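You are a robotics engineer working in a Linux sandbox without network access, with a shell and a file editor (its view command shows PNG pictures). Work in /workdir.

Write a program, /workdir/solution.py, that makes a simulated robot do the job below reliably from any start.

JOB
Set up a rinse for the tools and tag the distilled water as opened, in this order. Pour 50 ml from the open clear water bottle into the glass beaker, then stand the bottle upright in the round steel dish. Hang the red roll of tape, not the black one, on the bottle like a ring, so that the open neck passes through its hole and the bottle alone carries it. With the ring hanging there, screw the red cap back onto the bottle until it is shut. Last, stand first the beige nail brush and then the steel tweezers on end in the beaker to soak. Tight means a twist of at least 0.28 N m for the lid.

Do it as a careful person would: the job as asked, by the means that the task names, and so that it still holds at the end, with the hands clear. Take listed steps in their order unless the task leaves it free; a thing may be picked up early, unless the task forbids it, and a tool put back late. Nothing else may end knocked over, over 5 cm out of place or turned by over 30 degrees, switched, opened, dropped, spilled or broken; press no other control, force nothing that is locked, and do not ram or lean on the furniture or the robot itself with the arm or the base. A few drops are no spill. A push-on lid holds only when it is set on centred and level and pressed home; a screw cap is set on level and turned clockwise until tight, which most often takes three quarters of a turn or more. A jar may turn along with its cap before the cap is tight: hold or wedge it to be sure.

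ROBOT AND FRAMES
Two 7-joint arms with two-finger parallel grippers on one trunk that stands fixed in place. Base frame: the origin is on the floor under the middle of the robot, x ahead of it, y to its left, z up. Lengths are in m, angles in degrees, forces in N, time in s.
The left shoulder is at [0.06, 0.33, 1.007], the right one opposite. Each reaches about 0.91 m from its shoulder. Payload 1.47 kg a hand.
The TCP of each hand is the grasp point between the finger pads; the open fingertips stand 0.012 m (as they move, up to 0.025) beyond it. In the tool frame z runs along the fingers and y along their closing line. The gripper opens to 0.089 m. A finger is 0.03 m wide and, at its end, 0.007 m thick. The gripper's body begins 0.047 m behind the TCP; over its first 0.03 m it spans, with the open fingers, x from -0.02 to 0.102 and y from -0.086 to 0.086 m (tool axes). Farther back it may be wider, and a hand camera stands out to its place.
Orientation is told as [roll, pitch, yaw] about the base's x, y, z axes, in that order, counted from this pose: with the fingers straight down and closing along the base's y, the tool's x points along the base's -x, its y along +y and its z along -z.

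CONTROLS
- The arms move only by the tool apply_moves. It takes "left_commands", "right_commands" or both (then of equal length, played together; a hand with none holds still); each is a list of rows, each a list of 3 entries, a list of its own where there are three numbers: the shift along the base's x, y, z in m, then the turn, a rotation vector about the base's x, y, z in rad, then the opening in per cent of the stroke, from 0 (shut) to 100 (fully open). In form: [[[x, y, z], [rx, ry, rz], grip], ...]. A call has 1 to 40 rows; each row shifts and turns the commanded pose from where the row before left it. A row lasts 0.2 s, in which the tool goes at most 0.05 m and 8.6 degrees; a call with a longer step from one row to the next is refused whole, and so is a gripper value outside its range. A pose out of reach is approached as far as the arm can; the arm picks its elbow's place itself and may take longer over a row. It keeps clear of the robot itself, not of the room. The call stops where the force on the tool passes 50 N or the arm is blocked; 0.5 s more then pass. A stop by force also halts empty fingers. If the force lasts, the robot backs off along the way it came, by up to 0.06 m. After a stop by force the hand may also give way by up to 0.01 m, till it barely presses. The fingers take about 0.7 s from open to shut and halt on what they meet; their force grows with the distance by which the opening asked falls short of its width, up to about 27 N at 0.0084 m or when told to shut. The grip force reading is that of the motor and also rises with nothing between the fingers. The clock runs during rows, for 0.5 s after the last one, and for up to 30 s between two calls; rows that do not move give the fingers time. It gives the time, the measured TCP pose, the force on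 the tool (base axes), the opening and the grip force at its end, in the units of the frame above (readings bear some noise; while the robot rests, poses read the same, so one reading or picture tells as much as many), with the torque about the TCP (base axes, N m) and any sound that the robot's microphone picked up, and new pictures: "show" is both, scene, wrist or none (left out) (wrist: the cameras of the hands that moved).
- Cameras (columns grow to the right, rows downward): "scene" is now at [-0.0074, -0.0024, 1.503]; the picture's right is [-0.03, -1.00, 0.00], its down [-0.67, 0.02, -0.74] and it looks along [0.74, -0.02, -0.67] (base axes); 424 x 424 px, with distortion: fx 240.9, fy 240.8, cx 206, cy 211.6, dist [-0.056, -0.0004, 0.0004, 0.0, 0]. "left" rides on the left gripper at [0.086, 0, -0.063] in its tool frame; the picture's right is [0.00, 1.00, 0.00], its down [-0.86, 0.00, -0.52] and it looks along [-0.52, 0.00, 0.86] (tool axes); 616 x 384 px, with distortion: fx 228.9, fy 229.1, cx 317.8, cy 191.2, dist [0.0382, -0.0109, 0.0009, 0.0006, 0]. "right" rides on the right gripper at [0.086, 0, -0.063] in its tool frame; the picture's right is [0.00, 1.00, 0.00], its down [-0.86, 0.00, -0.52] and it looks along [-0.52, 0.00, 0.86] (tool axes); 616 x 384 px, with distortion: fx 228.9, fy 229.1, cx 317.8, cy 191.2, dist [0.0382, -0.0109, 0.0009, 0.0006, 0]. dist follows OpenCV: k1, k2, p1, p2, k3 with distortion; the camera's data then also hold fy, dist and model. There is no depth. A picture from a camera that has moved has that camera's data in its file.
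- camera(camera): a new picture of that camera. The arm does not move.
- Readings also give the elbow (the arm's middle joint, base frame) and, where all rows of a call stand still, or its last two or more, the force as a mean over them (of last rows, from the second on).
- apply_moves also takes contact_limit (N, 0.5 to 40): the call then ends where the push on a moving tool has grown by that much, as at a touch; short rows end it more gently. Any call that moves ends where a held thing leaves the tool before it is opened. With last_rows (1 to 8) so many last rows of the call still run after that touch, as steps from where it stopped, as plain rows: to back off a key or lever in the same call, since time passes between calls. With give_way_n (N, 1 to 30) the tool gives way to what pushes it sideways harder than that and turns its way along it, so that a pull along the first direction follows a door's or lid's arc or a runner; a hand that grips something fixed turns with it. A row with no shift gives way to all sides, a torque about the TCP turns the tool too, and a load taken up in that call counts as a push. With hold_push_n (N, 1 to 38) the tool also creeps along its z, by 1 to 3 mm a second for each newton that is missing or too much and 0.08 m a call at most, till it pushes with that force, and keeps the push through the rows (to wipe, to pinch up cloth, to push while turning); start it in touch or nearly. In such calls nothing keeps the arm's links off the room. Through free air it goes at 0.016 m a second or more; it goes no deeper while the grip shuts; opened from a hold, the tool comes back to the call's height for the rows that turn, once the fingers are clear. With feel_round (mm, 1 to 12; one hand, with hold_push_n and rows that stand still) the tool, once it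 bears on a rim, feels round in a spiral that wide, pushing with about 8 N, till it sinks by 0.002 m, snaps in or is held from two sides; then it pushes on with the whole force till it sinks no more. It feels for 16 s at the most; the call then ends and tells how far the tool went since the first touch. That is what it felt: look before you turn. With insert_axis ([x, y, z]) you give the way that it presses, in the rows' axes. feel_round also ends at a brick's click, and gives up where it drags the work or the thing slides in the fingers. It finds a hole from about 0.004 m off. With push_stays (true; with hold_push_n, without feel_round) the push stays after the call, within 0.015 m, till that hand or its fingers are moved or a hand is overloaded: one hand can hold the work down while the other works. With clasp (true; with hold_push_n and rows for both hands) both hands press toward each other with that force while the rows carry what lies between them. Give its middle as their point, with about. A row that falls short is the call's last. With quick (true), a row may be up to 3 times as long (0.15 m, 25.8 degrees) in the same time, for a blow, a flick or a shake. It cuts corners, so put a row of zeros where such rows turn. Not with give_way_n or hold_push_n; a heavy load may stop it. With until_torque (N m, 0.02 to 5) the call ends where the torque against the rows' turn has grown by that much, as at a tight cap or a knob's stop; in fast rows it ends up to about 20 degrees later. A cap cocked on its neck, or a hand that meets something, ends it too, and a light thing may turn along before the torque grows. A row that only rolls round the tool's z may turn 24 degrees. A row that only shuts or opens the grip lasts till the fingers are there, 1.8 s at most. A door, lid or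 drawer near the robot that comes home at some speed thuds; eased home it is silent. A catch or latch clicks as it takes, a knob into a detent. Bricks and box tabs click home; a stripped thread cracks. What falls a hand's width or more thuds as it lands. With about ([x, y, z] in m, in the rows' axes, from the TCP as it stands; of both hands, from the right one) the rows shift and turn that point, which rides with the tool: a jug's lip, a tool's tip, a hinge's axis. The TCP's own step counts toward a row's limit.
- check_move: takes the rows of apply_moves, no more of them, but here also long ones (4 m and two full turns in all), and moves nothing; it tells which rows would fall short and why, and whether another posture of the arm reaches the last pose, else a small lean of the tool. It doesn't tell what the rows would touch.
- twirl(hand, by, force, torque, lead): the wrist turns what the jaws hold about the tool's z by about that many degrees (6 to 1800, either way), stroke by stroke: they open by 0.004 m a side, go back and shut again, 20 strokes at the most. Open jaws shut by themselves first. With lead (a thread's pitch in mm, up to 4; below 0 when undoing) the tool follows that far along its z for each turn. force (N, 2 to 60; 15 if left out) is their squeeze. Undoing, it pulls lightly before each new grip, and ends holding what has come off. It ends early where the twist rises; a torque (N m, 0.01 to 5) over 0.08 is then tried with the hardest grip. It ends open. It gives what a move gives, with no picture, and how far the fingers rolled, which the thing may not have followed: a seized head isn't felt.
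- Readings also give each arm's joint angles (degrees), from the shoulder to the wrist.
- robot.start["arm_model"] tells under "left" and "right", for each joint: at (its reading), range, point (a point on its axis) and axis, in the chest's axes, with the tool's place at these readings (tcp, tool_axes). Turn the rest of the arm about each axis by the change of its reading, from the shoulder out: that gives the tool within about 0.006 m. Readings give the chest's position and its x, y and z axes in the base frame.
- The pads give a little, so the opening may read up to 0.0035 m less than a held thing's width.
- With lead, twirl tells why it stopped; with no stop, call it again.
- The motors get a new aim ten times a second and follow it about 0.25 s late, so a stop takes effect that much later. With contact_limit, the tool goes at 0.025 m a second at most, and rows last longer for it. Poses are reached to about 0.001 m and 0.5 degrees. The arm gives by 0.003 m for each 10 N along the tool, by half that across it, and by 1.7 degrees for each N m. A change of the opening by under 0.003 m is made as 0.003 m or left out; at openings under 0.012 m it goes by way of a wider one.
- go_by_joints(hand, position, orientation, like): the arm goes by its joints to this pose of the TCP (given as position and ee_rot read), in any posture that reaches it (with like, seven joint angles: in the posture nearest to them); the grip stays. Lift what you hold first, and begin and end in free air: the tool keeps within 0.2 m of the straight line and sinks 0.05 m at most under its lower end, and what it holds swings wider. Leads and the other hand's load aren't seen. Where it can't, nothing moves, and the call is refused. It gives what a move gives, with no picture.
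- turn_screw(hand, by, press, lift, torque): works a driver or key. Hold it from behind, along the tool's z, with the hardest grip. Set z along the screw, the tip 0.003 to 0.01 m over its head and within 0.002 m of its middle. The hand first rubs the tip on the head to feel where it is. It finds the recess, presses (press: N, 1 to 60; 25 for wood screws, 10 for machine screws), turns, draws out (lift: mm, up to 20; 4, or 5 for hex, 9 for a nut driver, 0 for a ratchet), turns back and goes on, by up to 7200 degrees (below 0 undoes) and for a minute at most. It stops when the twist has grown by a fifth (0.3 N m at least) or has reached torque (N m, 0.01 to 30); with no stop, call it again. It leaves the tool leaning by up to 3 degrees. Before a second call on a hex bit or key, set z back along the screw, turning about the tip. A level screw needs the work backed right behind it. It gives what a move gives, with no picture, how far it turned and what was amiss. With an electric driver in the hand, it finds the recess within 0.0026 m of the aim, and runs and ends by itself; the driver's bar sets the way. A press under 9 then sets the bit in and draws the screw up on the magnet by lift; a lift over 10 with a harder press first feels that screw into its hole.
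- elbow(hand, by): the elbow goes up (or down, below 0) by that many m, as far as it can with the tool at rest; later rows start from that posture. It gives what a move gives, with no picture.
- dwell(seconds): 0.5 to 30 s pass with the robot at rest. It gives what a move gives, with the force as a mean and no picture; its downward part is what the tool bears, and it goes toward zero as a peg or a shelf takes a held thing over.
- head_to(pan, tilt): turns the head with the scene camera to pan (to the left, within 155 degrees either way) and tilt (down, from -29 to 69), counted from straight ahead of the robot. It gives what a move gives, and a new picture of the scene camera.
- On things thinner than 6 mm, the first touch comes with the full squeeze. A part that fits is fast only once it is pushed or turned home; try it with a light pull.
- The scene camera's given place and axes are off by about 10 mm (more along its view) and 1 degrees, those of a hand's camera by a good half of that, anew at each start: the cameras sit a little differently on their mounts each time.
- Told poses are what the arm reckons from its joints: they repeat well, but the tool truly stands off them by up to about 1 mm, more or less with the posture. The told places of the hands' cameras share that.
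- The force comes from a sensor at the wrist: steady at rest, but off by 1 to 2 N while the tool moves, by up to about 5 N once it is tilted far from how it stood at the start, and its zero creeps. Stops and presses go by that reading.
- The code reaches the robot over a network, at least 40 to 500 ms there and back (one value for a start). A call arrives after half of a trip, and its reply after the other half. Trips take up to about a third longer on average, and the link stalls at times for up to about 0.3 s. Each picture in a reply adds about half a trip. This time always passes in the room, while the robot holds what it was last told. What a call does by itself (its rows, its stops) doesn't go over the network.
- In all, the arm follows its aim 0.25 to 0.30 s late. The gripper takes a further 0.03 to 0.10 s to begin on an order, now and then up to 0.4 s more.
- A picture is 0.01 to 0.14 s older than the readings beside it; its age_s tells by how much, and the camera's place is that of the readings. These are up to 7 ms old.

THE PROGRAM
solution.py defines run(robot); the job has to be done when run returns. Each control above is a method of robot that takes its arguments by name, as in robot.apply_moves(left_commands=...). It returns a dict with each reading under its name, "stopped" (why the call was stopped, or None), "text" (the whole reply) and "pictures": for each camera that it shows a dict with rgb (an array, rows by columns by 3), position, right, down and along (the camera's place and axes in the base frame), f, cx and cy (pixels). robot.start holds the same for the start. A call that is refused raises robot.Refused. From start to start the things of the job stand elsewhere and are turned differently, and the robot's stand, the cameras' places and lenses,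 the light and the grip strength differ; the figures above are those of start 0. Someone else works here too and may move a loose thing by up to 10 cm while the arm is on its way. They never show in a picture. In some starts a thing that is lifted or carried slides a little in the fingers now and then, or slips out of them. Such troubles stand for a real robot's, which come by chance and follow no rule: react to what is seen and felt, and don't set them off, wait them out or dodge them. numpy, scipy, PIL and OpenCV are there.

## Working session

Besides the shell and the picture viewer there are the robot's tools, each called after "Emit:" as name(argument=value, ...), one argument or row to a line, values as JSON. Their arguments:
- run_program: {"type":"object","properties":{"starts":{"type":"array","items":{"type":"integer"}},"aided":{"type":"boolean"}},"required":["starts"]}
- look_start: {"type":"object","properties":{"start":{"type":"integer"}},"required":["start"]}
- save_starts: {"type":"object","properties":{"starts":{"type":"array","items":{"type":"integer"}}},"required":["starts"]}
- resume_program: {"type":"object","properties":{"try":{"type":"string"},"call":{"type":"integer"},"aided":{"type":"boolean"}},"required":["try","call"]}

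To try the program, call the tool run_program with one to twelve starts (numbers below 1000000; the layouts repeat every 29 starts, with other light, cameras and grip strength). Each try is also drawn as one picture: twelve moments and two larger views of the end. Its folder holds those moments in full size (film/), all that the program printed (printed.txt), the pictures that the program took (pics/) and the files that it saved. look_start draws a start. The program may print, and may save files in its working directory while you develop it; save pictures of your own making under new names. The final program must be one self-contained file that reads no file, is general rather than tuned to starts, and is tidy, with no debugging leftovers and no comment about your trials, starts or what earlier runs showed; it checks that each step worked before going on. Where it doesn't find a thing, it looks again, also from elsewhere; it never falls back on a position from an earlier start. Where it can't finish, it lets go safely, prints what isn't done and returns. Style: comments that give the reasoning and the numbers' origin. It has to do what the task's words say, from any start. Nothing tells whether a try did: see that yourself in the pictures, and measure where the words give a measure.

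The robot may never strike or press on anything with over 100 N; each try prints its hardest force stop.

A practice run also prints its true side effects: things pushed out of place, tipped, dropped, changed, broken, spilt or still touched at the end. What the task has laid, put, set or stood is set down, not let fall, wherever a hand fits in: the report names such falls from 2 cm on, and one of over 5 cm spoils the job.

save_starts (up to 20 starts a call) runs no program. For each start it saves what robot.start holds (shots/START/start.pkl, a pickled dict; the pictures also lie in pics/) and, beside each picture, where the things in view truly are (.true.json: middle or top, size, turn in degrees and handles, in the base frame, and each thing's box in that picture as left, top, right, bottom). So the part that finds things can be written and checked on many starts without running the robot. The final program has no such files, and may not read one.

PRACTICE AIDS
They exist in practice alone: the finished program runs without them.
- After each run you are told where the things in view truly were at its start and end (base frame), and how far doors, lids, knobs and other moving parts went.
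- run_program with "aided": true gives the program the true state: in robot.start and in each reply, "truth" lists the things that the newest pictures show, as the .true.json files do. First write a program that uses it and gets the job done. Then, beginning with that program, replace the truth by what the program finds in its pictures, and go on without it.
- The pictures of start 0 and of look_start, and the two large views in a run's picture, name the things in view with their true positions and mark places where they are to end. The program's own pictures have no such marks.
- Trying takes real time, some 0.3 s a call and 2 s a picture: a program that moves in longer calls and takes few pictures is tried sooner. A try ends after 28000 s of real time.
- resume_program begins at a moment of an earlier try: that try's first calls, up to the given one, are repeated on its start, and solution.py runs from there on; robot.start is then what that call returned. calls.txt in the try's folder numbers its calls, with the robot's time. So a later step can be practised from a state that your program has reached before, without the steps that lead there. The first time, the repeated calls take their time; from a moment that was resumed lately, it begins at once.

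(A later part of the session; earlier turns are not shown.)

```bash
cd /workdir; cat src/f_job.py
```

```text
# ------------------------------------------------------------------------------------- pouring

AMOUNT = 50.0                # ml
ENOUGH = AMOUNT - 2          # as the shortest run lets out about 4 ml
ML = 0.00981                 # what a millilitre of water weighs
EMPTY_BOTTLE = 0.5           # N; with it, the model below has 2.25 N begin to run at 92 degrees
RISE = 0.000298              # of the water for each ml: the beaker's 25 ml marks are 7.45 mm apart
SIP, DRAUGHT = 2.5, 28.0     # the least and the most to aim for in one run; it may give half as much again
FIRST_SEEN = 3.0             # ml; a thinner film shows only as a few glints
WATER = replace(BEAKER, outlines=[Outline(circle(0.0327, 0, 60), 'redness', -0.008)])


def first_drop(weight):
    """The tilt at which a bottle of this weight begins to run: where its water reaches the lip."""
    heights, step = np.linspace(0.003, BOTTLE_H, 120, retstep=True)
    radii = np.interp(heights, [SHOULDER_H, NECK_H], [BOTTLE_R - 0.001, MOUTH_R - 0.003])
    tilts = np.arange(110, 30, -0.5)
    level = radii[-1] - (BOTTLE_H - heights) / np.tan(np.radians(tilts))[:, None]
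    level = np.clip(level / radii, -1, 1)
    kept = (radii ** 2 * (np.arccos(level) - level * np.sqrt(1 - level ** 2))).sum(1) * step * 1e6
    return np.interp((weight - EMPTY_BOTTLE) / ML, kept, tilts)


def gauge(view, beaker):
    """The ml in the beaker, read from the height of the water's greenish surface; or None.

    The error in the beaker's place shifts all readings from one viewpoint alike, by some 3 ml.
    The surface has a redness 0.03 to 0.04 below that of its surroundings, the dry floor 0.018 at most.
    """
    facing = pose(beaker[:3, 3], turn(UP, bearing(beaker[:3, 3] - view.camera[:3, 3])))
    spread = np.array([0, 0.004, 0.01, 0, 0, 0])
    surface, support = max((fit(WATER, [view], shifted(facing, height * UP), spread)
                            for height in (0.006, 0.013, 0.02)), key=lambda fitted: fitted[1])
    inside, outside = (np.median(sample(view.redness, view.project(apply(surface, circle(radius)))))
                       for radius in (0.026, 0.042))
    if support < 0.65 or outside - inside < 0.023:
        return None
    return (surface[2, 3] - beaker[2, 3] - BEAKER_FLOOR) / RISE


def likelihood(error, spread):
    """Near to a normal density, but with tails that a stray reading cannot empty."""
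    return (1 + (error / spread) ** 2 / 6) ** -3.5


class Stream:
    """How much has run out: many guesses at how the bottle runs, weighed against what is measured.

    As gauged on this bottle, each degree beyond the first drop lets out 30 ml in the end, and
    what is still to come falls off with a time constant of 5.6 s.
    """
    PER_DEGREE, FADE = 30, 5.6

    def __init__(self, onset):
        self.chance = np.random.default_rng(0)
        off, (a, b) = self.chance.uniform(-3, 3, 40000), self.chance.normal(size=(2, 40000))
        self.onset, self.weights = onset + off, likelihood(off, 0.25)
        self.per_degree, self.fade = self.PER_DEGREE * np.exp(0.1 * a), self.FADE * np.exp(0.15 * b)
        self.out = np.zeros(len(off))
        self.gauge_error = None  # of the readings from the present viewpoint

    def mean(self, values):
        return np.average(values, weights=self.weights)

    @property
    def amount(self):
        return self.mean(self.out)

    def begin(self):
        """Each new grasp has its own slant in the pads, and each new viewpoint its own error."""
        self.onset += self.chance.normal(0, 0.25, len(self.onset))
        self.gauge_error = None

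    def to_come(self, tilt):
        return np.maximum(self.per_degree * (tilt - self.onset) - self.out, 0)

    def tilt_for(self, more):
        """The tilt that would let out so much more in the end."""
        return self.mean(self.onset + (self.out + more) / self.per_degree)

    def seconds_for(self, more, tilt):
        """A tilt that falls short is not made up for by time, as the wrist may yet creep on."""
        return -self.FADE * np.log(1 - more / max(self.mean(self.to_come(tilt)), 1.1 * more + 5))

    def ran(self, tilt, seconds):
        self.out += self.to_come(tilt) * (1 - np.exp(-seconds / self.fade))
        self.onset += 0.06 * self.chance.standard_t(3, len(self.onset))  # the bottle shifts in the pads

    def weighed(self, loss):
        self.weights *= likelihood(loss - self.out, 5)

    def gauged(self, reading):
        """The first reading comes soon after the last dry one, which brackets the gauge's error."""
        too_little = 1 - ramp(self.out, FIRST_SEEN - 2, FIRST_SEEN + 2)
        if reading is None:
            self.weights *= too_little + 0.2                             # or the picture was poor
            return
        if self.gauge_error is None:
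            self.weights *= (1.01 - too_little) * likelihood(reading - self.out, 3.5)
            self.gauge_error = np.clip(reading - self.amount, -10, 10)
        else:
            self.weights *= likelihood(reading - self.gauge_error - self.out, 1.5)
        self.out[:] = reading - self.gauge_error


# ------------------------------------------------------------------------------------- the job

HOLD_H = 0.11                    # where the bottle is held for its cap, clear of the other hand
RING_H = 0.202                   # the tape's underside, once it rests on the bottle's shoulder
CAP_SET_H = 0.227                # the cap's rim, once it is set on the thread


class Job(Cell):
    """The steps. Each can be begun again after a Trouble, and then does what is still missing."""

    def __init__(self, robot):
        super().__init__(robot)
        self.stream = None       # what is known of the water that has run out
        self.tare = 0.0          # what the right hand weighs when it is empty
        self.brush = None        # how it stands, in the beaker's axes
        self.gap = None          # from the beaker's axis to the room beside the brush

    def dish_poses(self, azimuth):
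        """With the bottle over the dish, where its foot clears the beaker too, and down in it."""
        hand, dish = self.right, self.where(DISH)
        down = pose(dish[:3, 3] + DISH_FLOOR * UP, hand.upright(2, azimuth))
        return hand.carrying(at_height(down, BENCH + BEAKER_H + 0.02)), hand.carrying(down)

    def within_reach(self, dish):
        """The nearest place in which the right hand can stand the bottle and the left one cap it.

        The distances from the shoulders are 2.5 cm less than the arms' models allow for that.
        """
        for hand, reach in ((self.right, 0.875), (self.left, 0.62)):
            out = (dish[:3, 3] - hand.arm.points[0]) * [1, 1, 0]
            dish = shifted(dish, -unit(out) * max(np.linalg.norm(out) - reach, 0))
        return dish

    def draw_dish_near(self):
        """If the dish is out of reach, the left hand hooks its shut fingers in and draws it back."""
        hand, dish = self.left, self.where(DISH)
        pull = difference(dish, self.within_reach(dish))[0]
        if np.linalg.norm(pull) < 0.018:
            return
        with suppress(NoWay):
            self.park(self.right)
        options = []
        for yaw, pitch in product(range(0, 360, 30), (0, 20, -20)):
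            tips = pose(dish[:3, 3] + (DISH_FLOOR + 0.012) * UP, from_angles([0, pitch, yaw]))
            tool = shifted(backed(tips, tip_reach(0)), 0.025 * unit(pull))
            end = shifted(tool, pull + 0.027 * unit(pull))       # they meet the wall 0.052 from its middle
            options.append(Option([Leg(backed(tool, 0.09), 0)] + [
                Leg(p, 0, near=(DISH,)) for p in (tool, end, shifted(end, 0.08 * UP - 0.02 * unit(pull)))],
                abs(pitch) / 50))
        over, down, end, out = (leg.tool for leg in self.go(hand, options, 'to the dish').legs)
        self.confirm(DISH, hand.look())
        hand.way_out = [over]
        if hand.touch(down, step=0.005) > 0.004:
            raise Trouble('the fingers met something on their way into the dish')
        hand.way_out = [out]
        hand.move(end, step=0.008)
        self.places[DISH] = shifted(dish, pull)

    def take_bottle(self):
        hand = self.right
        if hand.holds is BOTTLE:
            return
        bottle, dish = self.where(BOTTLE), self.within_reach(self.where(DISH))

        def then(tool):
            # The posture cannot be changed later, so it has to allow the pour and the dish too.
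            lifted = shifted(tool, 0.13 * UP)
            over = pose([*dish[:2, 3], lifted[2, 3]],
                        axes_from(heading(bearing(dish[:3, 3] - hand.arm.points[0]) + 5), UP))
            return [Leg(p, 0.07, near=(BOTTLE,))
                    for p in (lifted, lifted @ pose(axes=turn(UP, 105)), lifted, over)]

        self.reach_for(hand, BOTTLE, side_grasps(GRASP_H, bearing(bottle[:3, 3] - hand.arm.points[0])),
                       then)
        self.tare = hand.weight()
        self.lift(hand, BOTTLE)

    def spout(self, azimuth, tilt, back=0.0):
        """The tool's pose that holds the bottle at this tilt, with its lip over the beaker.

        The heights keep the bottle's side 2 cm from the rim. Drawn back, the hand is higher than the
        beaker; the camera sees all of the rim from 8 cm back, and the water too from 16 cm.
        """
        hand, along, right = self.right, heading(azimuth), heading(azimuth - 90)
        roll = turn(along, tilt)
        height = np.interp(tilt, [0, 45, 70, 80, 90], [0.27, 0.19, 0.06, 0.035, 0.022])
        lip = self.where(BEAKER)[:3, 3] + (BEAKER_H + height) * UP - 0.005 * right
        if back:
            lip += 0.03 * right - back * along + np.interp(tilt, [45, 70], [0, 0.065]) * UP
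        return hand.carrying(pose(lip - roll @ (BOTTLE_H * UP + MOUTH_R * right),
                                  roll @ hand.upright(2, azimuth)))

    def pour(self):
        hand = self.right
        self.take_bottle()
        onset = first_drop(hand.weight() - self.tare)
        self.stream = self.stream or Stream(onset)
        self.where(BEAKER)
        self.park(self.left)
        rest = onset - 3 - 0.15 * abs(onset - 92)       # the model is surest near 92 degrees
        steep = min(70, rest - 10)

        def lead_in(azimuth):
            return [self.spout(azimuth, tilt, 0.08) for tilt in (0, steep * 0.65, steep)]

        options = []
        for azimuth in range(-30, 81, 10):
            legs = [hand.leg(tool) for tool in lead_in(azimuth) + [self.spout(azimuth, steep, 0.16)]]
            legs += [hand.leg(self.spout(azimuth, tilt), (BEAKER,)) for tilt in (steep, onset + 6)]
            options.append(Option(legs, abs(azimuth - 15) / 100, azimuth))
        azimuth = self.go(hand, options, 'to the beaker').note
        hand.way_out = lead_in(azimuth)[::-1]
        hand.move(*lead_in(azimuth)[1:], step=0.03, degrees=6)
        self.confirm(BEAKER, hand.look(), trust=0.4)
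        self.fill(azimuth, (steep, (steep + rest) / 2, rest))
        print(f'poured {self.stream.amount:.0f} ml')
        hand.back_out()

    def fill(self, azimuth, tilts):
        """Let out a little at a time, and draw back in between to see how high the water stands."""
        hand, stream, way_out = self.right, self.stream, self.right.way_out
        beaker, viewpoint = self.places[BEAKER], self.spout(azimuth, tilts[0], 0.16)
        stream.begin()
        full = None
        for runs in range(15):
            hand.move(viewpoint, step=0.025)
            hand.way_out = way_out
            view = hand.look()
            self.glance(view)
            stream.gauged(gauge(view, beaker))
            if stream.amount > ENOUGH:
                return
            hand.way_out = [self.spout(azimuth, tilts[0])] + way_out
            hand.move(*(self.spout(azimuth, tilt) for tilt in tilts), step=0.02, degrees=3)
            weight = hand.weight()
            full = full or weight + stream.amount * ML
            stream.weighed((full - weight) / ML)
            self.glimpse(BEAKER, hand.look())
            hand.move(self.spout(azimuth, tilts[-1]))
            # Sips until the water shows; then four fifths of what is missing, as a run may give more.
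            unsure = runs == 0 or (stream.gauge_error is None and stream.amount < 10)
            if stream.amount < ENOUGH:
                self.let_run(azimuth, tilts[-1],
                             min(SIP if unsure else DRAUGHT, 0.8 * (AMOUNT - stream.amount)))
            hand.move(*(self.spout(azimuth, tilt) for tilt in tilts[-2::-1]), step=0.02, degrees=4)
        raise Trouble('no more water comes out of the bottle')

    def let_run(self, azimuth, rest, more):
        """Tilt as if for 8 ml more than is wanted, and back to `rest` in time.

        The wrist misses a tilt by up to 0.3 degrees, so the time follows from the tilt as it reads.
        Going back at once leaves the water 1.3 s, and each row that stands still 0.2 s more.
        """
        hand, stream = self.right, self.stream
        hand.move(self.spout(azimuth, stream.tilt_for(more + 8)), degrees=3)
        tilt, began = lean(hand.thing), self.readings['t']
        still = max(round((stream.seconds_for(more, tilt) - 1.3) / 0.2), 0)
        hand.move(*[hand.tool] * still, self.spout(azimuth, rest), degrees=3)
        stream.ran(tilt, self.readings['t'] - began)

    def stand_bottle(self):
        if BOTTLE not in self.delivered:
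            self.set_in_dish()

        def seen(view):
            views = [self.clear_view(v) for v in (view, self.left.look())]
            place = track(BOTTLE, views, self.places[BOTTLE])
            if place is not None:
                self.places[BOTTLE] = place
            return place is not None

        self.verify(BOTTLE, self.right, shifted(self.where(BOTTLE), SHOULDER_H * UP), seen,
                    'the bottle is not standing in the dish')
        if apart(self.places[BOTTLE], self.places[DISH]) > DISH_FLOOR_R - BOTTLE_R:
            self.delivered.discard(BOTTLE)
            raise Trouble('the bottle is not standing on the flat of the dish')

    def set_in_dish(self):
        """The bottle hides the dish from its own hand, so the other hand's camera guides it."""
        hand = self.right
        self.take_bottle()
        self.draw_dish_near()
        self.park(self.left)
        options = []
        for azimuth in range(0, 91, 10):
            over, down = self.dish_poses(azimuth)
            legs = [hand.leg(over), hand.leg(down, (DISH,)), Leg(backed(down, 0.13), STROKE, near=(DISH,))]
            options.append(Option(legs, abs(azimuth - 42) / 100, azimuth))
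        azimuth = self.go(hand, options, 'to the dish').note
        self.confirm(DISH, self.watch(self.left, self.places[DISH][:3, 3] + DISH_H * UP))
        hand.look()
        over, down = self.dish_poses(azimuth)
        hand.way_out = [over]
        hand.move(shifted(down, (DISH_H - DISH_FLOOR + 0.012) * UP), step=0.025)
        self.confirm(DISH, self.left.look())
        hand.look()
        short = hand.touch(shifted(self.dish_poses(azimuth)[1], -0.012 * UP), step=0.004)
        if not 0.002 < short < 0.022:
            raise Trouble('the bottle did not meet the floor of the dish')
        self.places[BOTTLE] = pose([*hand.thing[:2, 3], BENCH + DISH_FLOOR])
        self.deliver(hand, STROKE, backed(hand.tool, 0.13))

    def deliver(self, hand, opening, *way_out):
        self.delivered.add(hand.holds)
        hand.way_out = list(way_out)
        hand.release(opening)
        hand.back_out()

    def on_neck(self, azimuth, height, back=0.0):
        """The left tool's pose with its load on the bottle's axis; `back` is away from the camera."""
        hand, bottle = self.left, self.places[BOTTLE]
        return hand.carrying(pose(bottle[:3, 3] + height * UP - back * heading(azimuth),
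                                  hand.upright(0, azimuth)))

    def bring_to_neck(self, lowest, roll=0):
        """Bring the left hand's load over the neck, with the camera looking straight down on it."""
        hand, options = self.left, []
        for azimuth in range(0, 360, 15):
            over = self.on_neck(azimuth, BOTTLE_H + 0.025)
            legs = [hand.leg(self.on_neck(azimuth, BOTTLE_H + 0.04, 0.05))]
            legs += [hand.leg(over @ pose(axes=turn(UP, a)), (BOTTLE,)) for a in (-roll, roll, 0)]
            options.append(Option(legs + [hand.leg(self.on_neck(azimuth, lowest), (BOTTLE,))], 0, azimuth))
        return self.go(hand, options, 'to the neck').note

    def lower_on_neck(self, azimuth, seat):
        """Lower the load over the neck until it rests. Returns how far above its seat that is."""
        hand = self.left
        hand.move(self.on_neck(azimuth, BOTTLE_H + 0.009), step=0.02)
        hand.way_out = [shifted(hand.tool, 0.03 * UP)]
        hand.look()
        hand.move(self.on_neck(azimuth, BOTTLE_H + 0.004))
        return hand.touch(self.on_neck(azimuth, seat - 0.008)) - 0.008

    def hang_tape(self):
        hand = self.left
        if TAPE not in self.delivered:
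            self.where(BOTTLE)
            self.set_upright(hand, TAPE)
            self.take(hand, TAPE, top_grasps(TAPE, 0.005))
            azimuth = self.bring_to_neck(RING_H)
            self.confirm(BOTTLE, hand.look())
            if abs(self.lower_on_neck(azimuth, RING_H)) > 0.007:
                raise Trouble('the tape did not come down on the shoulder of the bottle')
            self.deliver(hand, STROKE, self.on_neck(azimuth, BOTTLE_H + 0.025),
                         self.on_neck(azimuth, BOTTLE_H + 0.04, 0.05))
        self.verify(TAPE, hand, shifted(self.places[BOTTLE], RING_H * UP), self.see_ring,
                    'the tape is not hanging on the bottle')

    def see_ring(self, view):
        """Whether the tape hangs on the bottle. It marks the neck too, to within its 3 mm of play."""
        before = self.places[BOTTLE]
        ring = track(TAPE, [self.clear_view(view)], shifted(before, RING_H * UP))
        if ring is not None:
            self.places[BOTTLE] = shifted(ring, -RING_H * UP)
            if apart(ring, before) > MOVED:
                raise Trouble('the bottle had been moved')
        return ring is not None

    def screw_cap(self):
        hand, helper = self.left, self.right
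        if CAP in self.delivered:
            return
        self.set_upright(hand, CAP)
        self.take(hand, CAP, top_grasps(CAP, 0.009))
        azimuth = self.bring_to_neck(CAP_SET_H, roll=60)
        if not self.see_ring(hand.look()):
            raise Trouble('the ring is no longer to be seen on the bottle')
        self.hold_bottle()
        self.see_ring(hand.look())                # the fingers draw the bottle to their middle
        if self.lower_on_neck(azimuth, CAP_SET_H) > 0.008:
            hand.play(rows_through([hand.tool] * 3, 0), hold_push_n=5, feel_round=4)
        if abs(hand.thing[2, 3] - self.places[BOTTLE][2, 3] - CAP_SET_H) > 0.007:
            raise Trouble('the cap did not come down on the thread')
        self.tighten()
        self.deliver(hand, GRIPS[CAP].opening, *hand.way_out)
        helper.release(STROKE)
        helper.back_out()

    def tighten(self):
        """Turn the cap until it resists with 0.4 N m, safely above the 0.28 that count as tight.

        That takes about three quarters of a turn. A cap that is cocked on its thread resists much
        sooner, and is taken off again.
        """
        hand, turned = self.left, dict(hand='left', force=25)
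        reply = hand.command('twirl', by=900, torque=0.4, lead=3, **turned)
        if 'torque' not in (reply['stopped'] or '') or abs(reply['fingers rolled']) < 180:
            hand.command('twirl', by=-540, torque=0.6, lead=-3, **turned)
            raise Trouble('the cap did not screw down tight')

    def hold_bottle(self):
        hand = self.right
        options = [Option([Leg(backed(tool, 0.13, 0.03), STROKE),
                           Leg(tool, STROKE, near=(BOTTLE,))], cost, grasp)
                   for cost, grasp in side_grasps(HOLD_H, 42) for tool in [self.places[BOTTLE] @ grasp]]
        grasp = self.go(hand, options, 'to the bottle').note
        hand.way_out = [backed(self.places[BOTTLE] @ grasp, 0.11), hand.tool]
        self.see_ring(self.left.look())
        hand.move(backed(self.places[BOTTLE] @ grasp, 0.07), step=0.03)
        if hand.touch(self.places[BOTTLE] @ grasp, force=3, step=0.005) > 0.004:
            raise Trouble('the fingers met something on their way to the bottle')
        hand.seize(BOTTLE)

    def on_end(self, size, azimuth, offset, height):
        """The right tool's pose with its load upended, the free end this far over the beaker's floor."""
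        hand = self.right
        free = -np.sign(inverse(hand.grasp)[0, 3])
        axes = axes_from(heading(azimuth), -free * UP)
        end = self.places[BEAKER][:3, 3] + offset + (BEAKER_FLOOR + height) * UP
        return hand.carrying(pose(end - axes @ [free * size[0] / 2, 0, size[2] / 2], axes))

    def soak(self, kind, size, grasps, offset, play):
        """Stand a tool in the beaker, `offset(azimuth)` from its axis. Returns the tool's pose."""
        hand, over = self.right, BEAKER_H + 0.015
        self.take(hand, kind, grasps)
        self.where(BEAKER)
        self.park(self.left)
        options = []
        for azimuth in range(0, 360, 20):
            above, inside = (self.on_end(size, azimuth, offset(azimuth), h) for h in (over, 0.01))
            # A camera below the fingers sees all of the rim from a little way back and up; one
            # above them has to look past them.
            shifts = ([0.06 * heading(azimuth) + 0.05 * UP] if above[2, 0] < 0 else
                      [0.09 * heading(azimuth) + side * 0.12 * above[:3, 1] for side in (1, -1)])
            legs = [hand.leg(above), hand.leg(inside, (BEAKER,)),
                    Leg(backed(inside, 0.06, 0.06), hand.width + play, near=(BEAKER,))]
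            options += [Option([hand.leg(shifted(above, shift)), *legs], 0, azimuth) for shift in shifts]
        azimuth = self.go(hand, options, 'to the beaker').note
        self.confirm(BEAKER, hand.look(), trust=0.5)
        hand.move(self.on_end(size, azimuth, offset(azimuth), over), step=0.025)
        hand.way_out = [hand.tool]
        hand.look()
        # The brush is hardly longer than the beaker is deep, so a finger meets the rim while its
        # end is still 1 to 2 cm over the floor. The tweezers reach the floor.
        height = hand.touch(self.on_end(size, azimuth, offset(azimuth), -0.008), step=0.004) - 0.008
        if not -0.007 < height < 0.024:
            raise Trouble(f'the {kind.name} did not come down to the floor of the beaker')
        standing = shifted(hand.thing, -height * UP)
        self.let_go_in_beaker(play)
        return standing

    def let_go_in_beaker(self, play):
        """Open the fingers by `play`. Where they reach into the beaker, they first rise for room."""
        hand, opening = self.right, self.right.width + play
        fingers = placed(hand.tool, finger_spheres(hand.width))
        inside = BENCH + BEAKER_H - (fingers[:, 2] - fingers[:, 3]).min()
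        for rise in (0.001 + 0.3 * max(inside, 0), 0.008, 0.008):
            hand.move(shifted(hand.tool, rise * UP))
            hand.move(opening=opening)
            if hand.width > opening - 0.0015:
                break
            hand.move(opening=0)                  # wedged in the rim, they would lift the beaker
        self.deliver(hand, opening, backed(hand.tool, 0.04, 0.01), backed(hand.tool, 0.06, 0.06))

    def soak_brush(self):
        if NAIL_BRUSH not in self.delivered:
            if not self.right.holds:
                self.where(NAIL_BRUSH)
            ways = [(0.7, 72, -1, 0.024), (0.9, 82, -1, 0.022), (1.1, 92, -1, 0.021)]
            if self.guise(NAIL_BRUSH) is not BRUSH_ON_BACK:    # there, only steep fingers reach its wood
                ways += [(0, 50, 1, 0.027), (0.2, 42, 1, 0.027), (0.2, 60, 1, 0.026)]
            grasps = [(cost, end_grasp(NAIL_BRUSH, BRUSH[0], end, tilt, camera, depth, 0.003))
                      for end in (1, -1) for cost, tilt, camera, depth in ways]
            # Its bristles go near the wall, which leaves room behind its flat back.
            standing = self.soak(NAIL_BRUSH, BRUSH, grasps, lambda azimuth: -0.004 * heading(azimuth),
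                                 play=0.0055)
            self.brush = inverse(self.places[BEAKER]) @ standing
        self.verify(NAIL_BRUSH, self.right, shifted(self.where(BEAKER), BEAKER_H * UP), self.see_brush,
                    'the nail brush is not standing in the beaker', from_here=False)

    def see_brush(self, view):
        """Whether the brush stands in the beaker. Also finds the widest room beside it."""
        beaker = self.confirm(BEAKER, view)
        place, support = fit(self.guise(NAIL_BRUSH), [view], beaker @ self.brush,
                             np.array([0.001, 0.006, 0.006, 0.2, 0.08, 0.08]), slack=0.012)
        if support > 0.4:
            spots = circle(0.022)
            lines = apply(inverse(place) @ beaker, spots[:, None] + np.outer([0.005, BEAKER_H], UP))
            outside = np.maximum(abs(lines - BRUSH[2] / 2 * UP) - BRUSH / 2, 0)
            self.gap = spots[np.argmax(np.linalg.norm(outside, axis=2).min(1))]
        return support > 0.4

    def soak_tweezers(self):
        if STEEL_TWEEZERS not in self.delivered:
            # They lie only 9 mm high, so the fingertips go right down to the bench.
            grasps = [(cost, end_grasp(STEEL_TWEEZERS, TWEEZERS[0], -1, tilt, camera, 0.021, 0.0005))
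                      for cost, tilt, camera in ((0, 90, -1), (0.4, 80, -1), (0.6, 100, -1), (1, 70, -1),
                                                 (1.5, 60, 1))]
            self.soak(STEEL_TWEEZERS, TWEEZERS, grasps, lambda azimuth: self.gap, play=0.018)
        # They were felt on the beaker's floor, but hardly show there; on the bench they would.
        view = self.watch(self.right, self.where(BEAKER)[:3, 3] + BEAKER_H * UP, (0.2, 0.26), 10)
        beaker = self.confirm(BEAKER, view)
        for guise in GUISES[STEEL_TWEEZERS]:
            fallen = find(guise, [view], beaker[:2, 3] + [[-0.16], [0.16]])
            if fallen is not None and apart(fallen, beaker) > 0.06:
                self.delivered.discard(STEEL_TWEEZERS)
                self.lose(STEEL_TWEEZERS, fallen)
                raise Trouble('the tweezers have fallen beside the beaker')

    def clear_hands(self):
        for hand in self.hands:
            self.park(hand)

    def recover(self, regrasp):
        """Bring both hands back into free air. The left goes first, as it works above the right."""
        for hand in self.hands:
            if not hand.holds and hand.opening == 0:
                hand.release(min(hand.width + 0.02, STROKE))
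            hand.back_out()
        for hand in self.hands:
            if hand.holds and regrasp:
                self.put_down(hand)


def persist(job, name, step):
    """Try a step up to nine times. A load is taken anew if it is loose, and at every third failure."""
    loose = False
    for failures in range(9):
        try:
            if failures:
                job.recover(regrasp=loose or failures % 3 == 0)
            loose = False
            step()
            return True
        except Exception as trouble:              # whatever it is, the hands have to be cleared
            loose = loose or isinstance(trouble, Loose)
            print(f'{name}: {trouble}')
    return False


def run(robot):
    job = Job(robot)
    steps = [('look the bench over', job.survey),
             ('pour 50 ml into the beaker', job.pour),
             ('stand the bottle in the dish', job.stand_bottle),
             ('hang the red tape on the bottle', job.hang_tape),
             ('screw the cap on', job.screw_cap),
             ('stand the nail brush in the beaker', job.soak_brush),
             ('stand the tweezers in the beaker', job.soak_tweezers)]
    while steps and persist(job, *steps[0]):
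        steps.pop(0)
    persist(job, 'let go', lambda: job.recover(regrasp=True))
    persist(job, 'take the hands away', job.clear_hands)
    print('not done: ' + '; '.join(name for name, _ in steps) if steps else 'done')
```

```bash
cd /workdir; cat src/e_hand.py
```

```text
# ----------------------------------------------------------------------------------- the hands

LEVER = 0.155                # from the wrist's sensor to the TCP


def rows_through(poses, opening, step=0.04, degrees=7.5):
    """Rows for straight moves through the poses. Each move begins and ends at half speed."""
    rows = []
    for a, b in zip(poses, poses[1:]):
        shift, spin = difference(a, b)
        count = int(np.ceil(max(np.linalg.norm(shift) / step,
                                np.degrees(np.linalg.norm(spin)) / degrees, 1e-6)))
        shares = np.r_[0.5, np.ones(count - 1), 0.5] / count if count > 1 else [1.0]
        rows += [[(share * shift).tolist(), (share * spin).tolist(), opening / STROKE * 100]
                 for share in shares]
    return rows


class Hand:
    """One arm with its gripper and its camera, and what it holds."""

    def __init__(self, cell, name):
        self.cell, self.name = cell, name
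        self.arm, self.eye = Arm(cell.readings, name), Eye()
        self.opening = STROKE    # as last asked for
        self.holds = None        # the kind of thing that it carries
        self.grasp = None        # that thing's pose in tool axes
        self.way_out = []        # the poses that lead back from close work into free air

    def read(self, key):
        return np.array(self.cell.readings[f'{self.name}_{key}'])

    @property
    def tool(self):
        return pose(self.read('position'), from_angles(self.read('ee_rot')))

    @property
    def width(self):
        return float(self.read('gripper_width'))

    @property
    def posture(self):
        return np.radians(self.read('joint angles'))

    @property
    def thing(self):
        return self.tool @ self.grasp

    @property
    def load(self):
        return placed(self.grasp, np.array(self.holds.spheres)) if self.holds else NO_SPHERES

    @property
    def spheres(self):
        """All of the arm, without its load."""
        return np.vstack([placed(self.tool, np.vstack([PALM, finger_spheres(self.width)])),
                          self.arm.links(self.posture)])

    def carrying(self, place):
        """The tool's pose that puts the held thing in this place."""
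        return place @ inverse(self.grasp)

    def leg(self, tool, near=()):
        return Leg(tool, self.width if self.holds else self.opening, self.load, near)

    def upright(self, axis, azimuth):
        """Axes for the held thing: upright, and turned to give a tool axis this bearing."""
        return turn(UP, azimuth - bearing(inverse(self.grasp)[:3, axis]))

    def command(self, control, **arguments):
        """Call a control that moves the arm, and see that the load is still there afterwards."""
        reply = self.cell.call(control, **arguments)
        grip = GRIPS.get(self.holds)
        if grip and self.width < max(grip.width - 2 * grip.tolerance, 0.001):
            self.cell.slipped(self)
        return reply

    def play(self, rows, **options):
        """Play rows, 40 to a call. Returns why they were stopped, or None."""
        for first in range(0, len(rows), 40):
            reply = self.command('apply_moves', **{f'{self.name}_commands': rows[first:first + 40]},
                                 **options)
            if reply['stopped']:
                return reply['stopped']
        return None

    def move(self, *poses, opening=None, **pace):
        """Move in straight lines through free air."""
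        if opening is not None:
            self.opening = opening
        poses = poses or [self.tool]
        stopped = self.play(rows_through([self.tool, *poses], self.opening, **pace))
        shift, spin = difference(self.tool, poses[-1])
        if stopped or np.linalg.norm(shift) > 0.008 or np.linalg.norm(spin) > 0.06:
            raise Trouble(f'the {self.name} hand did not get there: {stopped or "out of reach"}')

    def touch(self, target, force=2, step=0.002):
        """Move toward a pose until something pushes back. Returns how far short that was."""
        way = unit(difference(self.tool, target)[0])
        self.play(rows_through([self.tool, target], self.opening, step), contact_limit=force)
        return difference(self.tool, target)[0] @ way

    def can_reach(self, poses):
        rows = rows_through([self.tool, *poses], self.opening, step=9, degrees=360)
        try:
            reply = self.cell.call('check_move', **{f'{self.name}_commands': rows})
        except Refusal:
            return False
        return f'{self.name} hand would fall short' not in reply

    def seize(self, kind):
        """Shut the fingers, and make sure by their width that they have the thing."""
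        self.move(opening=0)
        if abs(self.width - GRIPS[kind].width) > GRIPS[kind].tolerance:
            found = self.width
            self.move(opening=GRIPS[kind].opening)
            raise Trouble(f'the fingers shut to {found * 1000:.0f} mm, not on the {kind.name}')

    def release(self, opening):
        self.holds = None
        self.move(opening=opening)

    def back_out(self):
        poses, self.way_out = self.way_out, []
        if poses:
            self.move(*poses, step=0.025, degrees=5)

    def view(self, reply):
        return View(reply['pictures'][self.name], self.eye, self.tool, self.width)

    def look(self):
        """Take a picture, and see in it how the load now lies in the fingers.

        Between two flat pads a thing can only slide, and turn about their closing line.
        """
        view = self.view(self.cell.call('camera', camera=self.name))
        if self.holds is BOTTLE:
            self.follow_bottle(view)
        elif self.holds and self.holds.outlines:
            # A turn can look much like a slide, so the slide wins unless the turn fits clearly better.
            guise = self.cell.guise(self.holds)
            fits = [(fit(looks, [view], self.thing, np.array([slide, slide / 5, slide, 0, pitch, 0]),
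                         self.tool @ pose(0.012 * UP), slack=0.008), bonus)
                    for looks in (BRUSH_ON_SIDE if guise in BRUSH_ON_SIDE else [guise])
                    for slide, pitch, bonus in ((0, 0, 0), (0.005, 0, 0.2), (0.005, 0.1, 0))]
            (place, support), _ = max(fits, key=lambda f: f[0][1] + f[1])
            if support > 0.4:
                self.grasp = inverse(self.tool) @ place
        return view

    def follow_bottle(self, view):
        """It can slide far without any change of width, until it swivels by its shoulder."""
        place = follow_collar(view, self.thing)
        if lean(place) < 20:                      # when it is tilted, the water hides the label's edge
            place = follow_label(view, place)
        axis, foot = (inverse(self.tool) @ place)[:3, 2:].T * [1, 0, 1]  # the pads keep it in their plane
        self.grasp = pose(foot, axes_from(axis, UP))
        if inverse(self.grasp)[2, 3] > SHOULDER_H - 0.005:
            raise Loose('the bottle has slid down in the fingers')

    def weight(self):
        """The load of a level tool in N, good to some 0.05 N.

        It is taken from the torque about the wrist's sensor, as the force's zero jumps three times
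        as much whenever the arm moves.
        """
        weights = []
        for _ in range(4):
            self.command('dwell', seconds=0.5)
            along = self.tool[:3, 2]
            torque = self.read('torque') + np.cross(LEVER * along, self.read('ft_force'))
            weights.append(torque @ np.cross(UP, along) / LEVER)
        return np.mean(weights)


@dataclass
class Grip:
    """How a kind of thing is taken."""
    opening: float           # of the fingers on their way to it
    width: float             # what they read once shut on it: its size less the pads' give
    tolerance: float
    stages: tuple            # where the hand stops to look: (back along the tool, up)
    lift: float = 0.055      # enough to clear the clutter


GRIPS = {BOTTLE: Grip(STROKE, 0.0704, 0.005, ((0.11, 0.13), (0.09, 0.04), (0.06, 0)), 0.12),
         TAPE: Grip(STROKE, 0.061, 0.004, ((0.13, 0), (0.035, 0))),
         CAP: Grip(0.06, 0.0346, 0.003, ((0.13, 0), (0.035, 0))),
         NAIL_BRUSH: Grip(0.06, 0.036, 0.003, ((0.09, 0.06), (0.04, 0.01))),
         STEEL_TWEEZERS: Grip(0.03, 0.006, 0.0045, ((0.07, 0.05), (0.02, 0.01)))}   # on edge or flat
GRASP_H = 0.14               # on the bottle, high enough for the camera to see its collar


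def side_grasps(height, best):
    return [(abs(azimuth - best) / 100, pose(height * UP, axes_from(heading(azimuth), UP)))
            for azimuth in range(-30, 91, 10)]


def top_grasps(kind, clearance):
    height = tip_reach(GRIPS[kind].width) + clearance
    return [(0, pose(height * UP, from_angles([0, 0, yaw]))) for yaw in range(0, 360, 15)]


def end_grasp(kind, length, end, tilt, camera, depth, clearance):
    """A grasp on one end of a lying tool, tilted so that the hand stays out of the beaker.

    The fingertips reach `depth` along the tool. With camera = 1 the camera faces its free end.
    """
    inward, (cos, sin, _) = -end * X, heading(tilt)
    axes = axes_from(cos * inward - sin * UP, camera * (sin * inward + cos * UP))
    corners = np.array([[x, 0, tip_reach(GRIPS[kind].width)] for x in (-0.015, 0.015)]) @ axes.T
    return pose((depth - length / 2 - (corners @ inward).max()) * inward
                + (clearance - corners[:, 2].min()) * UP, axes)


def tipping_grasps(kind, guise):
    """Grasps from which the hand can swing 85 degrees over a round thing, and tip it away from itself.

    Over the bench it can lean by 57 degrees with its camera above it, and by 28 with the camera below.
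    The fingertips end 3 mm short of the side that is going to be down.
    """
    reach, _, top = guise.body.max(0)
    return [(0, pose(axes=turn(UP, yaw))
             @ end_grasp(kind, 0, -1, tilt, camera, reach - 0.003, max(top / 2 - 0.02, 0.003)))
            for yaw in range(0, 360, 180 if guise.long else 30) for tilt, camera in ((33, 1), (62, -1))]


def rough_grasps(kind, guise):
    """Grasps from all sides, good enough to carry a thing a short way."""
    if kind is BOTTLE:
        return side_grasps(GRASP_H, 30)
    if kind.long:
        frames = [pose(x * X, turn(X, roll)) for x in (-0.03, 0, 0.025) for roll in (0, -20, 20)]
    else:
        frames = [pose(axes=turn(UP, yaw)) for yaw in range(0, 180, 180 if guise.long else 20)]
    clearances, grasps = (0.001,) if kind is STEEL_TWEEZERS else (0.002, TWEEZERS[2] + 0.004), []
    for frame, tilt, camera, clearance in product(frames, range(50, 131, 20), (1, -1), clearances):
        tool = frame @ end_grasp(kind, 0, 1, tilt, camera, 0.012, 0)
        tips = placed(tool, finger_spheres(GRIPS[kind].opening))
        rise = max(clearance - 0.002 - (tips[:, 2] - tips[:, 3]).min(), clearance)
        grasps.append((lean(frame) / 20 + abs(tilt - 90) / 100 + 30 * clearance, shifted(tool, rise * UP)))
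    return grasps


# ------------------------------------------------------------------- the robot at its workbench

# Four views for each hand (TCP; roll, pitch, yaw). They overlap, and they differ in all three
# angles, which the calibration needs; the fingertips stay 6 cm over the bottle.
SURVEY = {'left': [([0.54, 0.42, 1.07], [0, 0, 50]), ([0.56, 0.34, 1.10], [-18, 25, 30]),
                   ([0.58, 0.20, 1.08], [22, 0, 15]), ([0.52, 0.14, 1.10], [0, 0, 0])],
          'right': [([0.52, -0.08, 1.10], [0, 0, 5]), ([0.58, -0.16, 1.08], [-22, 0, -10]),
                    ([0.55, -0.34, 1.07], [0, 0, -45]), ([0.56, -0.30, 1.10], [18, 25, -25])]}


class Cell:
    """Both hands, and where the things were last seen."""

    def __init__(self, robot):
        self.robot, self.readings = robot, dict(robot.start)
        self.hands = self.left, self.right = [Hand(self, name) for name in HANDS]
        self.places = {}         # of the things that stand on their own
        self.lost = {}           # where a missing thing was last
        self.guises = {}         # how those look that were found again
        self.delivered = set()   # the things that have been let go of where they belong
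        self.blocked = []        # the grasps on whose way the fingers met something
        self.area, self.overview = REACH, []

    def call(self, control, **arguments):
        try:
            reply = getattr(self.robot, control)(**arguments)
        except self.robot.Refused as refusal:
            raise Refusal(f'{control} was refused: {refusal}') from refusal
        self.readings.update(reply)
        return reply

    def other(self, hand):
        return self.right if hand is self.left else self.left

    def guise(self, kind):
        return self.guises.get(kind, kind)

    def lose(self, kind, place):
        self.places.pop(kind, None)
        self.lost[kind] = place[:3, 3]

    def slipped(self, hand):
        """Note where a hand's load has gone, and end the step."""
        kind, place, hand.holds = hand.holds, hand.thing, None
        if kind is BOTTLE and lean(place) < 15:
            # It has slid straight down. Fingers that have caught its neck lower it to the bench.
            self.places[kind] = pose([*place[:2, 3], BENCH])
            if hand.width > MOUTH_R:
                hand.touch(at_height(hand.tool, BENCH + SHOULDER_H), step=0.004)
            hand.way_out = [backed(hand.tool, 0.1, 0.03)]
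        else:
            self.lose(kind, place)
        raise Trouble(f'the {kind.name} slipped out of the fingers')

    # Moving

    def planner(self, hand):
        columns = {kind: np.array([[*apply(place, x * X)[:2], radius, place[2, 3] + height]
                                   for x, radius, height in kind.columns])
                   for kind, place in self.places.items()}
        other = self.other(hand)
        return Planner(hand.arm, np.vstack([other.spheres, placed(other.tool, other.load)]),
                       columns, self.area[0], NO_SPHERES if hand.holds is BOTTLE else hand.load)

    def go(self, hand, options, purpose):
        """Move to the first pose of the best option that can be carried through; return it."""
        hand.back_out()
        planner = self.planner(hand)
        rated = planner.shortlist(options)
        for swings in range(1 if hand.holds is BOTTLE else 5):
            ways = sorted(planner.by_rows(hand.tool, hand.posture, rated), key=lambda way: way.cost)
            way = next((way for way in ways[:12]
                        if hand.can_reach(way.via + [leg.tool for leg in way.option.legs])), None)
            # An open bottle is never swung, and nothing else is while the rows do well enough.
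            if hand.holds is not BOTTLE and (not way or way.cost > rated[0][0] + 1.3 + 2 * swings):
                better = sorted((other for other in planner.by_joints(hand.tool, hand.posture, rated)
                                 if not way or other.cost < way.cost), key=lambda way: way.cost)
                if any(self.swing(hand, planner, other.posture) for other in better[:12]):
< truncated lines 324-360 >
...46, 0.48, 1.12), (0.56, 0.44, 1.1))
                   for axes in [turn(UP, side * a) @ hand.tool[:3, :3] for a in (-30, 0, 30, 60)]
                   + [from_angles([0, 0, side * a]) for a in (0, 50) if hand.holds is not BOTTLE]]
        self.go(hand, options, 'to its side')

    # Seeing

    def survey(self):
        """Look the bench over, calibrate the cameras on it, and find what can be found."""
        views = [hand.view(self.readings) for hand in self.hands]
        for stop in range(4):
            rows = [rows_through([hand.tool, pose(position, from_angles(angles))], STROKE)
                    for hand in self.hands for position, angles in [SURVEY[hand.name][stop]]]
            length = max(map(len, rows)) + 2                   # two still rows, for sharp pictures
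            left, right = (r + [[[0, 0, 0], [0, 0, 0], 100]] * (length - len(r)) for r in rows)
            reply = self.call('apply_moves', left_commands=left, right_commands=right, show='wrist')
            views += [hand.view(reply) for hand in self.hands]
        if calibrate(views) < 200:
            raise Trouble('the pictures share too few points to calibrate the cameras')
        learn_wood(views)
        self.overview = views[2:]
        self.area = bench_area(self.overview)
        for kind in KINDS:
            place = find(kind, [self.clear_view(view, kind) for view in self.overview], self.area)
            if place is not None:
                self.places[kind] = place

    def clear_view(self, view, kind=None):
        """The view without the loads, the other arm and, if another kind is sought, the bottle.

        Its red collar could pass for the cap, and its water's edge for the beaker's rim.
        """
        bodies = [placed(hand.tool, hand.load) for hand in self.hands if hand.holds]
        if view not in self.overview:
            bodies += [sphere[None] for hand in self.hands if hand.eye is not view.eye
                       for sphere in hand.spheres]
        if kind not in (None, BOTTLE) and BOTTLE in self.places:
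            ends = np.array([[0, 0, 0.04, BOTTLE_R], [0, 0, 0.215, 0.036]])
            bodies.append(placed(self.places[BOTTLE], ends))
        return view.without(bodies)

    def watch(self, hand, point, distances=(0.28, 0.36, 0.45, 0.55), steep=1.0):
        """Bring a hand's camera to face a point, and look. `steep` favours views from above."""
        planner, options = self.planner(hand), []
        for yaw, pitch, distance in product(range(0, 360, 30), (-14, 5, 25), distances):
            axes = from_angles([0, pitch, yaw])          # the camera then looks 45 to 84 degrees down
            along = axes @ [-0.52, 0, 0.86]
            eye = point - distance * along
            options.append(Option([Leg(pose(eye - axes @ [0.086, 0, -0.063], axes), STROKE)],
                                  4 * distance + steep * (1 + along[2]) + planner.blindness(eye, point)))
        self.go(hand, options, 'to look')
        return hand.look()

    def where(self, kind):
        """A thing's place. If it is not known, look for it from one place after another."""
        if kind in self.places:
            return self.places[kind]
        (front, right), (_, left) = self.area
        spots = [np.array([front + 0.15, y, BENCH]) for y in np.linspace(right + 0.12, left - 0.12, 6)]
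        if kind in self.lost:
            last = np.r_[self.lost[kind][:2], BENCH]
            spots = [last] + sorted(spots, key=lambda spot: np.linalg.norm(spot - last))
        views, found = [], []
        floor = BENCH + DISH_FLOOR * (kind is BOTTLE and kind in self.delivered)
        while spots and not any(clearness > 1.7 for clearness, _, _ in found):
            spot, free = spots.pop(0), [hand for hand in self.hands if not hand.holds]
            hand = min(free, key=lambda hand: np.linalg.norm(hand.arm.points[0] - spot))
            try:
                self.park(self.other(hand))
                # Until the bottle is found, the hand has to stay above wherever it may be.
                high = BOTTLE not in self.places and self.right.holds is not BOTTLE
                view = self.watch(hand, spot, (0.5, 0.6) if high else (0.34, 0.42, 0.5, 0.6),
                                  4 * kind.steep)
            except Trouble:
                continue
            views.append(self.clear_view(view, kind))
            # Only from above is it plain which way up a thing lies.
            new = [(merit / np.prod(guise.least) * (steepness ** 4 if kind in GUISES else 1), place, guise)
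                   for guise in GUISES.get(kind, [kind])
                   for merit, place in finds(guise, views[-2:], self.area, floor)
                   for steepness in [unit(view.camera[:3, 3] - place[:3, 3])[2]]]
            if new and not found:                 # if that was doubtful, the next look goes straight at it
                spots.insert(0, max(new, key=lambda f: f[0])[1][:3, 3])
            found += new
        if not found:
            raise Trouble(f'found no {kind.name} anywhere')
        _, self.places[kind], self.guises[kind] = max(found, key=lambda f: f[0])
        return self.places[kind]

    def confirm(self, kind, view, trust=1.0):
        """Bring a thing's place up to date; if it is far off, the plan that led here is void.

        `trust` is the view's share in the new place, as a slanting view may be 5 mm off.
        """
        before, guise = self.places[kind], self.guise(kind)
        place = track(guise, [self.clear_view(view, kind)], before)
        if place is None:
            self.lose(kind, before)
            raise Trouble(f'lost sight of the {kind.name}')
        if guise.long and guise.outlines and not guise.lopsided and place[:3, 0] @ before[:3, 0] < 0:
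            place = place @ pose(axes=turn(UP, 180))                       # its ends look alike
        if apart(place, before) > MOVED or (guise.long and place[:3, 0] @ before[:3, 0] < 0.98):
            self.places[kind] = place
            raise Trouble(f'the {kind.name} had been moved')
        self.places[kind] = shifted(place, (1 - trust) * difference(place, before)[0])
        return self.places[kind]

    def glimpse(self, kind, view):
        """A piece of a thing's outline tells only that it is still there, and a very short one nothing."""
        seen = sight(self.clear_view(view, kind), kind.outlines[0], self.places[kind], 0)
        if seen and seen[-1][1] >= seen[-1][2]:
            self.confirm(kind, view, trust=0)

    def glance(self, view):
        """Notice if an obstacle near the hand has been moved, before the hand can hit it.

        The view was not chosen to show it, so only a clear sighting counts.
        """
        for kind in (BOTTLE, BEAKER, DISH, BLACK_TAPE):
            if kind in self.places and apart(self.places[kind], view.tool) < 0.35:
                before = self.places[kind]
                place = track(kind, [self.clear_view(view, kind)], before, doubt=2)
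                if place is not None and apart(place, before) > MOVED:
                    self.places[kind] = place
                    raise Trouble(f'the {kind.name} had been moved')

    def verify(self, kind, hand, place, seen, failure, from_here=True):
        """Look at a thing that has been let go of: from where the hand is, then from above."""
        if from_here and seen(hand.look()):
            return
        for distances in ((0.2, 0.26), (0.32, 0.4)):
            if seen(self.watch(hand, place[:3, 3], distances, 10 * kind.steep)):
                return
        self.delivered.discard(kind)
        self.lose(kind, place)
        raise Trouble(failure)

    # Taking things

    def reach_for(self, hand, kind, *how):
        """Close in on a thing. If it is hemmed in, first set it down somewhere with more room."""
        try:
            self.close_in(hand, kind, *how)
        except NoWay:
            self.close_in(hand, kind, rough_grasps(kind, self.guise(kind)))
            self.lift(hand, kind)
            self.put_down(hand)
            self.close_in(hand, kind, *how)

    def close_in(self, hand, kind, grasps, then=lambda tool: []):
        """Put the open fingers round a thing, looking on the way.

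        `grasps` are (cost, the tool's pose in the thing's axes); `then` gives legs that have to be
        possible afterwards.
        """
        place, grip = self.where(kind), GRIPS[kind]
        self.park(self.other(hand))
        corner = place[:2, 3] - 0.1
        wood = bench_map(self.overview, bare, BENCH, np.array([corner, corner + 0.2]))[0]
        options = []
        for cost, grasp in grasps:
            tool = place @ grasp
            tips = placed(tool, finger_spheres(grip.opening))
            tips = tips[(tips[:, 2] < BENCH + CLUTTER) & (tips[:, 0] > self.area[0, 0] + 0.005)]
            if len(tips):                         # the fingertips should come down on bare wood
                cost += 1 - sample(wood, (tips[:, :2] - corner) / CELL).mean()
            cost += 1.5 * sum(apart(tool, other) < 0.015 and abs(tool[:3, 1] @ other[:3, 1]) > 0.85
                              for other in self.blocked)
            legs = [Leg(backed(tool, *stage), grip.opening, near=(kind,))
                    for stage in (*grip.stages, (0, 0))]
            legs[0].near = ()
            options.append(Option(legs + then(tool), cost, grasp))
        grasp = self.go(hand, options, f'to the {kind.name}').note
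        hand.way_out = [hand.tool]
        for stage in (*grip.stages[1:], None):
            view = hand.look()
            tool = self.confirm(kind, view) @ grasp
            self.glance(view)
            if stage:
                hand.move(backed(tool, *stage), step=0.03)
        if hand.touch(tool, force=4, step=0.005) > 0.004:
            self.blocked.append(tool)
            raise Trouble(f'the fingers met something on their way to the {kind.name}')

    def lift(self, hand, kind):
        """Take the thing that lies between the fingers, and raise it."""
        try:
            hand.seize(kind)
        except Trouble:
            if kind in GUISES:                    # it may lie otherwise than it seemed to
                self.lose(kind, self.places[kind])
            raise
        place = self.places.pop(kind)
        hand.holds, hand.grasp = kind, inverse(hand.tool) @ place
        hand.way_out = [shifted(hand.tool, GRIPS[kind].lift * UP)]
        hand.back_out()
        try:
            hand.look()
        except Loose:
            self.lower(hand, hand.carrying(place), place[2, 3])
            raise

    def take(self, hand, kind, grasps):
        if hand.holds is not kind:
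            self.reach_for(hand, kind, grasps)
            self.lift(hand, kind)

    def set_upright(self, hand, kind):
        """A round thing that has toppled is tipped over until it stands.

        On its side the cap does not show which end is which. If it comes to lie on its head, two
        more turns the same way set it up.
        """
        onward = np.zeros(3)
        for _ in range(5):
            if hand.holds is not kind:
                self.where(kind)
            if self.guise(kind) is kind:
                return
            onward = self.tip(hand, kind, onward * self.guise(kind).long)
        raise Trouble(f'the {kind.name} could not be set upright')

    def tip(self, hand, kind, onward):
        """Set a thing down again on its next side, not tipping it against `onward`. Returns which way."""
        guise = self.guise(kind)
        if hand.holds is not kind:
            self.take(hand, kind, [(cost, grasp) for cost, grasp in tipping_grasps(kind, guise)
                                   if (self.places[kind] @ grasp)[:3, 2] @ onward >= 0])
        tipped = turn(unit(np.cross(UP, inverse(hand.grasp)[:3, 2])), 85)      # gravity does the rest
        body = guise.body @ tipped.T
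        self.put_down(hand, pose([*-body[:, :2].mean(0), -body[:, 2].min()], tipped))
        self.lose(kind, self.places[kind])
        return -hand.tool[:3, 2] * [1, 1, 0]

    def free_spots(self, hand):
        """The best places for a hand's load: bare wood, away from the other things, and near."""
        wood = cv2.blur(bench_map(self.overview, bare, BENCH, self.area)[0], (5, 5)) > 0.5
        room = cv2.distanceTransform(np.pad(wood, 1).astype(np.uint8), cv2.DIST_L2, 5) * CELL
        spots = []
        for row, column in 15 * np.argwhere(room[::15, ::15] > 0.6 * hand.holds.radius):
            spot = pose([*(self.area[0] + CELL * np.array([column, row])), BENCH])
            # The hand that takes it up again needs room too; it comes from a little to the right.
            wrist = shifted(spot, -0.15 * heading(bearing(spot[:3, 3] - hand.arm.points[0]) + 25))
            gap = min((apart(point, place) - kind.radius for kind, place in self.places.items()
                       for point in ([spot, wrist] if kind in (BOTTLE, BEAKER) else [spot])), default=1)
            cramped = max(hand.holds.radius + 0.02 - room[row, column], 0)
            far = max(apart(spot, pose(hand.arm.points[0])) - 0.55, 0)
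            cost = 50 * cramped + 10 * (max(0.2 - gap, 0) + far) + 2 * apart(spot, hand.tool)
            spots.append((cost, spot))
        return sorted(spots, key=lambda spot: spot[0])[:12]

    def put_down(self, hand, lying=np.eye(4)):
        """Set the load down on the bench, turned by `lying`; the tweezers with their tips away."""
        kind, grip, options = hand.holds, GRIPS[hand.holds], []
        with suppress(NoWay):
            self.park(self.other(hand))
        for cost, spot in self.free_spots(hand):
            outward = bearing(spot[:3, 3] - hand.arm.points[0])
            for yaw in ((-25, 0, 25, 180) if kind.long else range(0, 360, 30)):
                tool, again = (hand.carrying(spot @ pose(axes=turn(UP, outward + yaw)) @ how)
                               for how in (lying, np.eye(4)))
                legs = [hand.leg(shifted(tool, grip.lift * UP)), hand.leg(tool, (kind,))]
                legs += [Leg(backed(p, *grip.stages[0]), grip.opening, near=(kind,))
                         for p in (tool, again)]
                options.append(Option(legs, cost + 2 * (kind is STEEL_TWEEZERS and yaw == 180), tool))
        self.lower(hand, self.go(hand, options, f'to put the {kind.name} down').note)

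    def lower(self, hand, tool, floor=BENCH):
        """Let the load down until it rests, which it should with the tool in this pose; let go of it."""
        kind, grip = hand.holds, GRIPS[hand.holds]
        hand.way_out = [hand.tool]
        hand.move(shifted(tool, 0.04 * UP), step=0.025)
        if hand.touch(shifted(tool, -0.008 * UP), step=0.004) > 0.022:
            raise Trouble(f'the {kind.name} met something on its way down')
        self.places[kind] = at_height(hand.thing, floor)
        hand.way_out = [backed(hand.tool, *grip.stages[0])]
        hand.release(grip.opening)
        hand.back_out()
```

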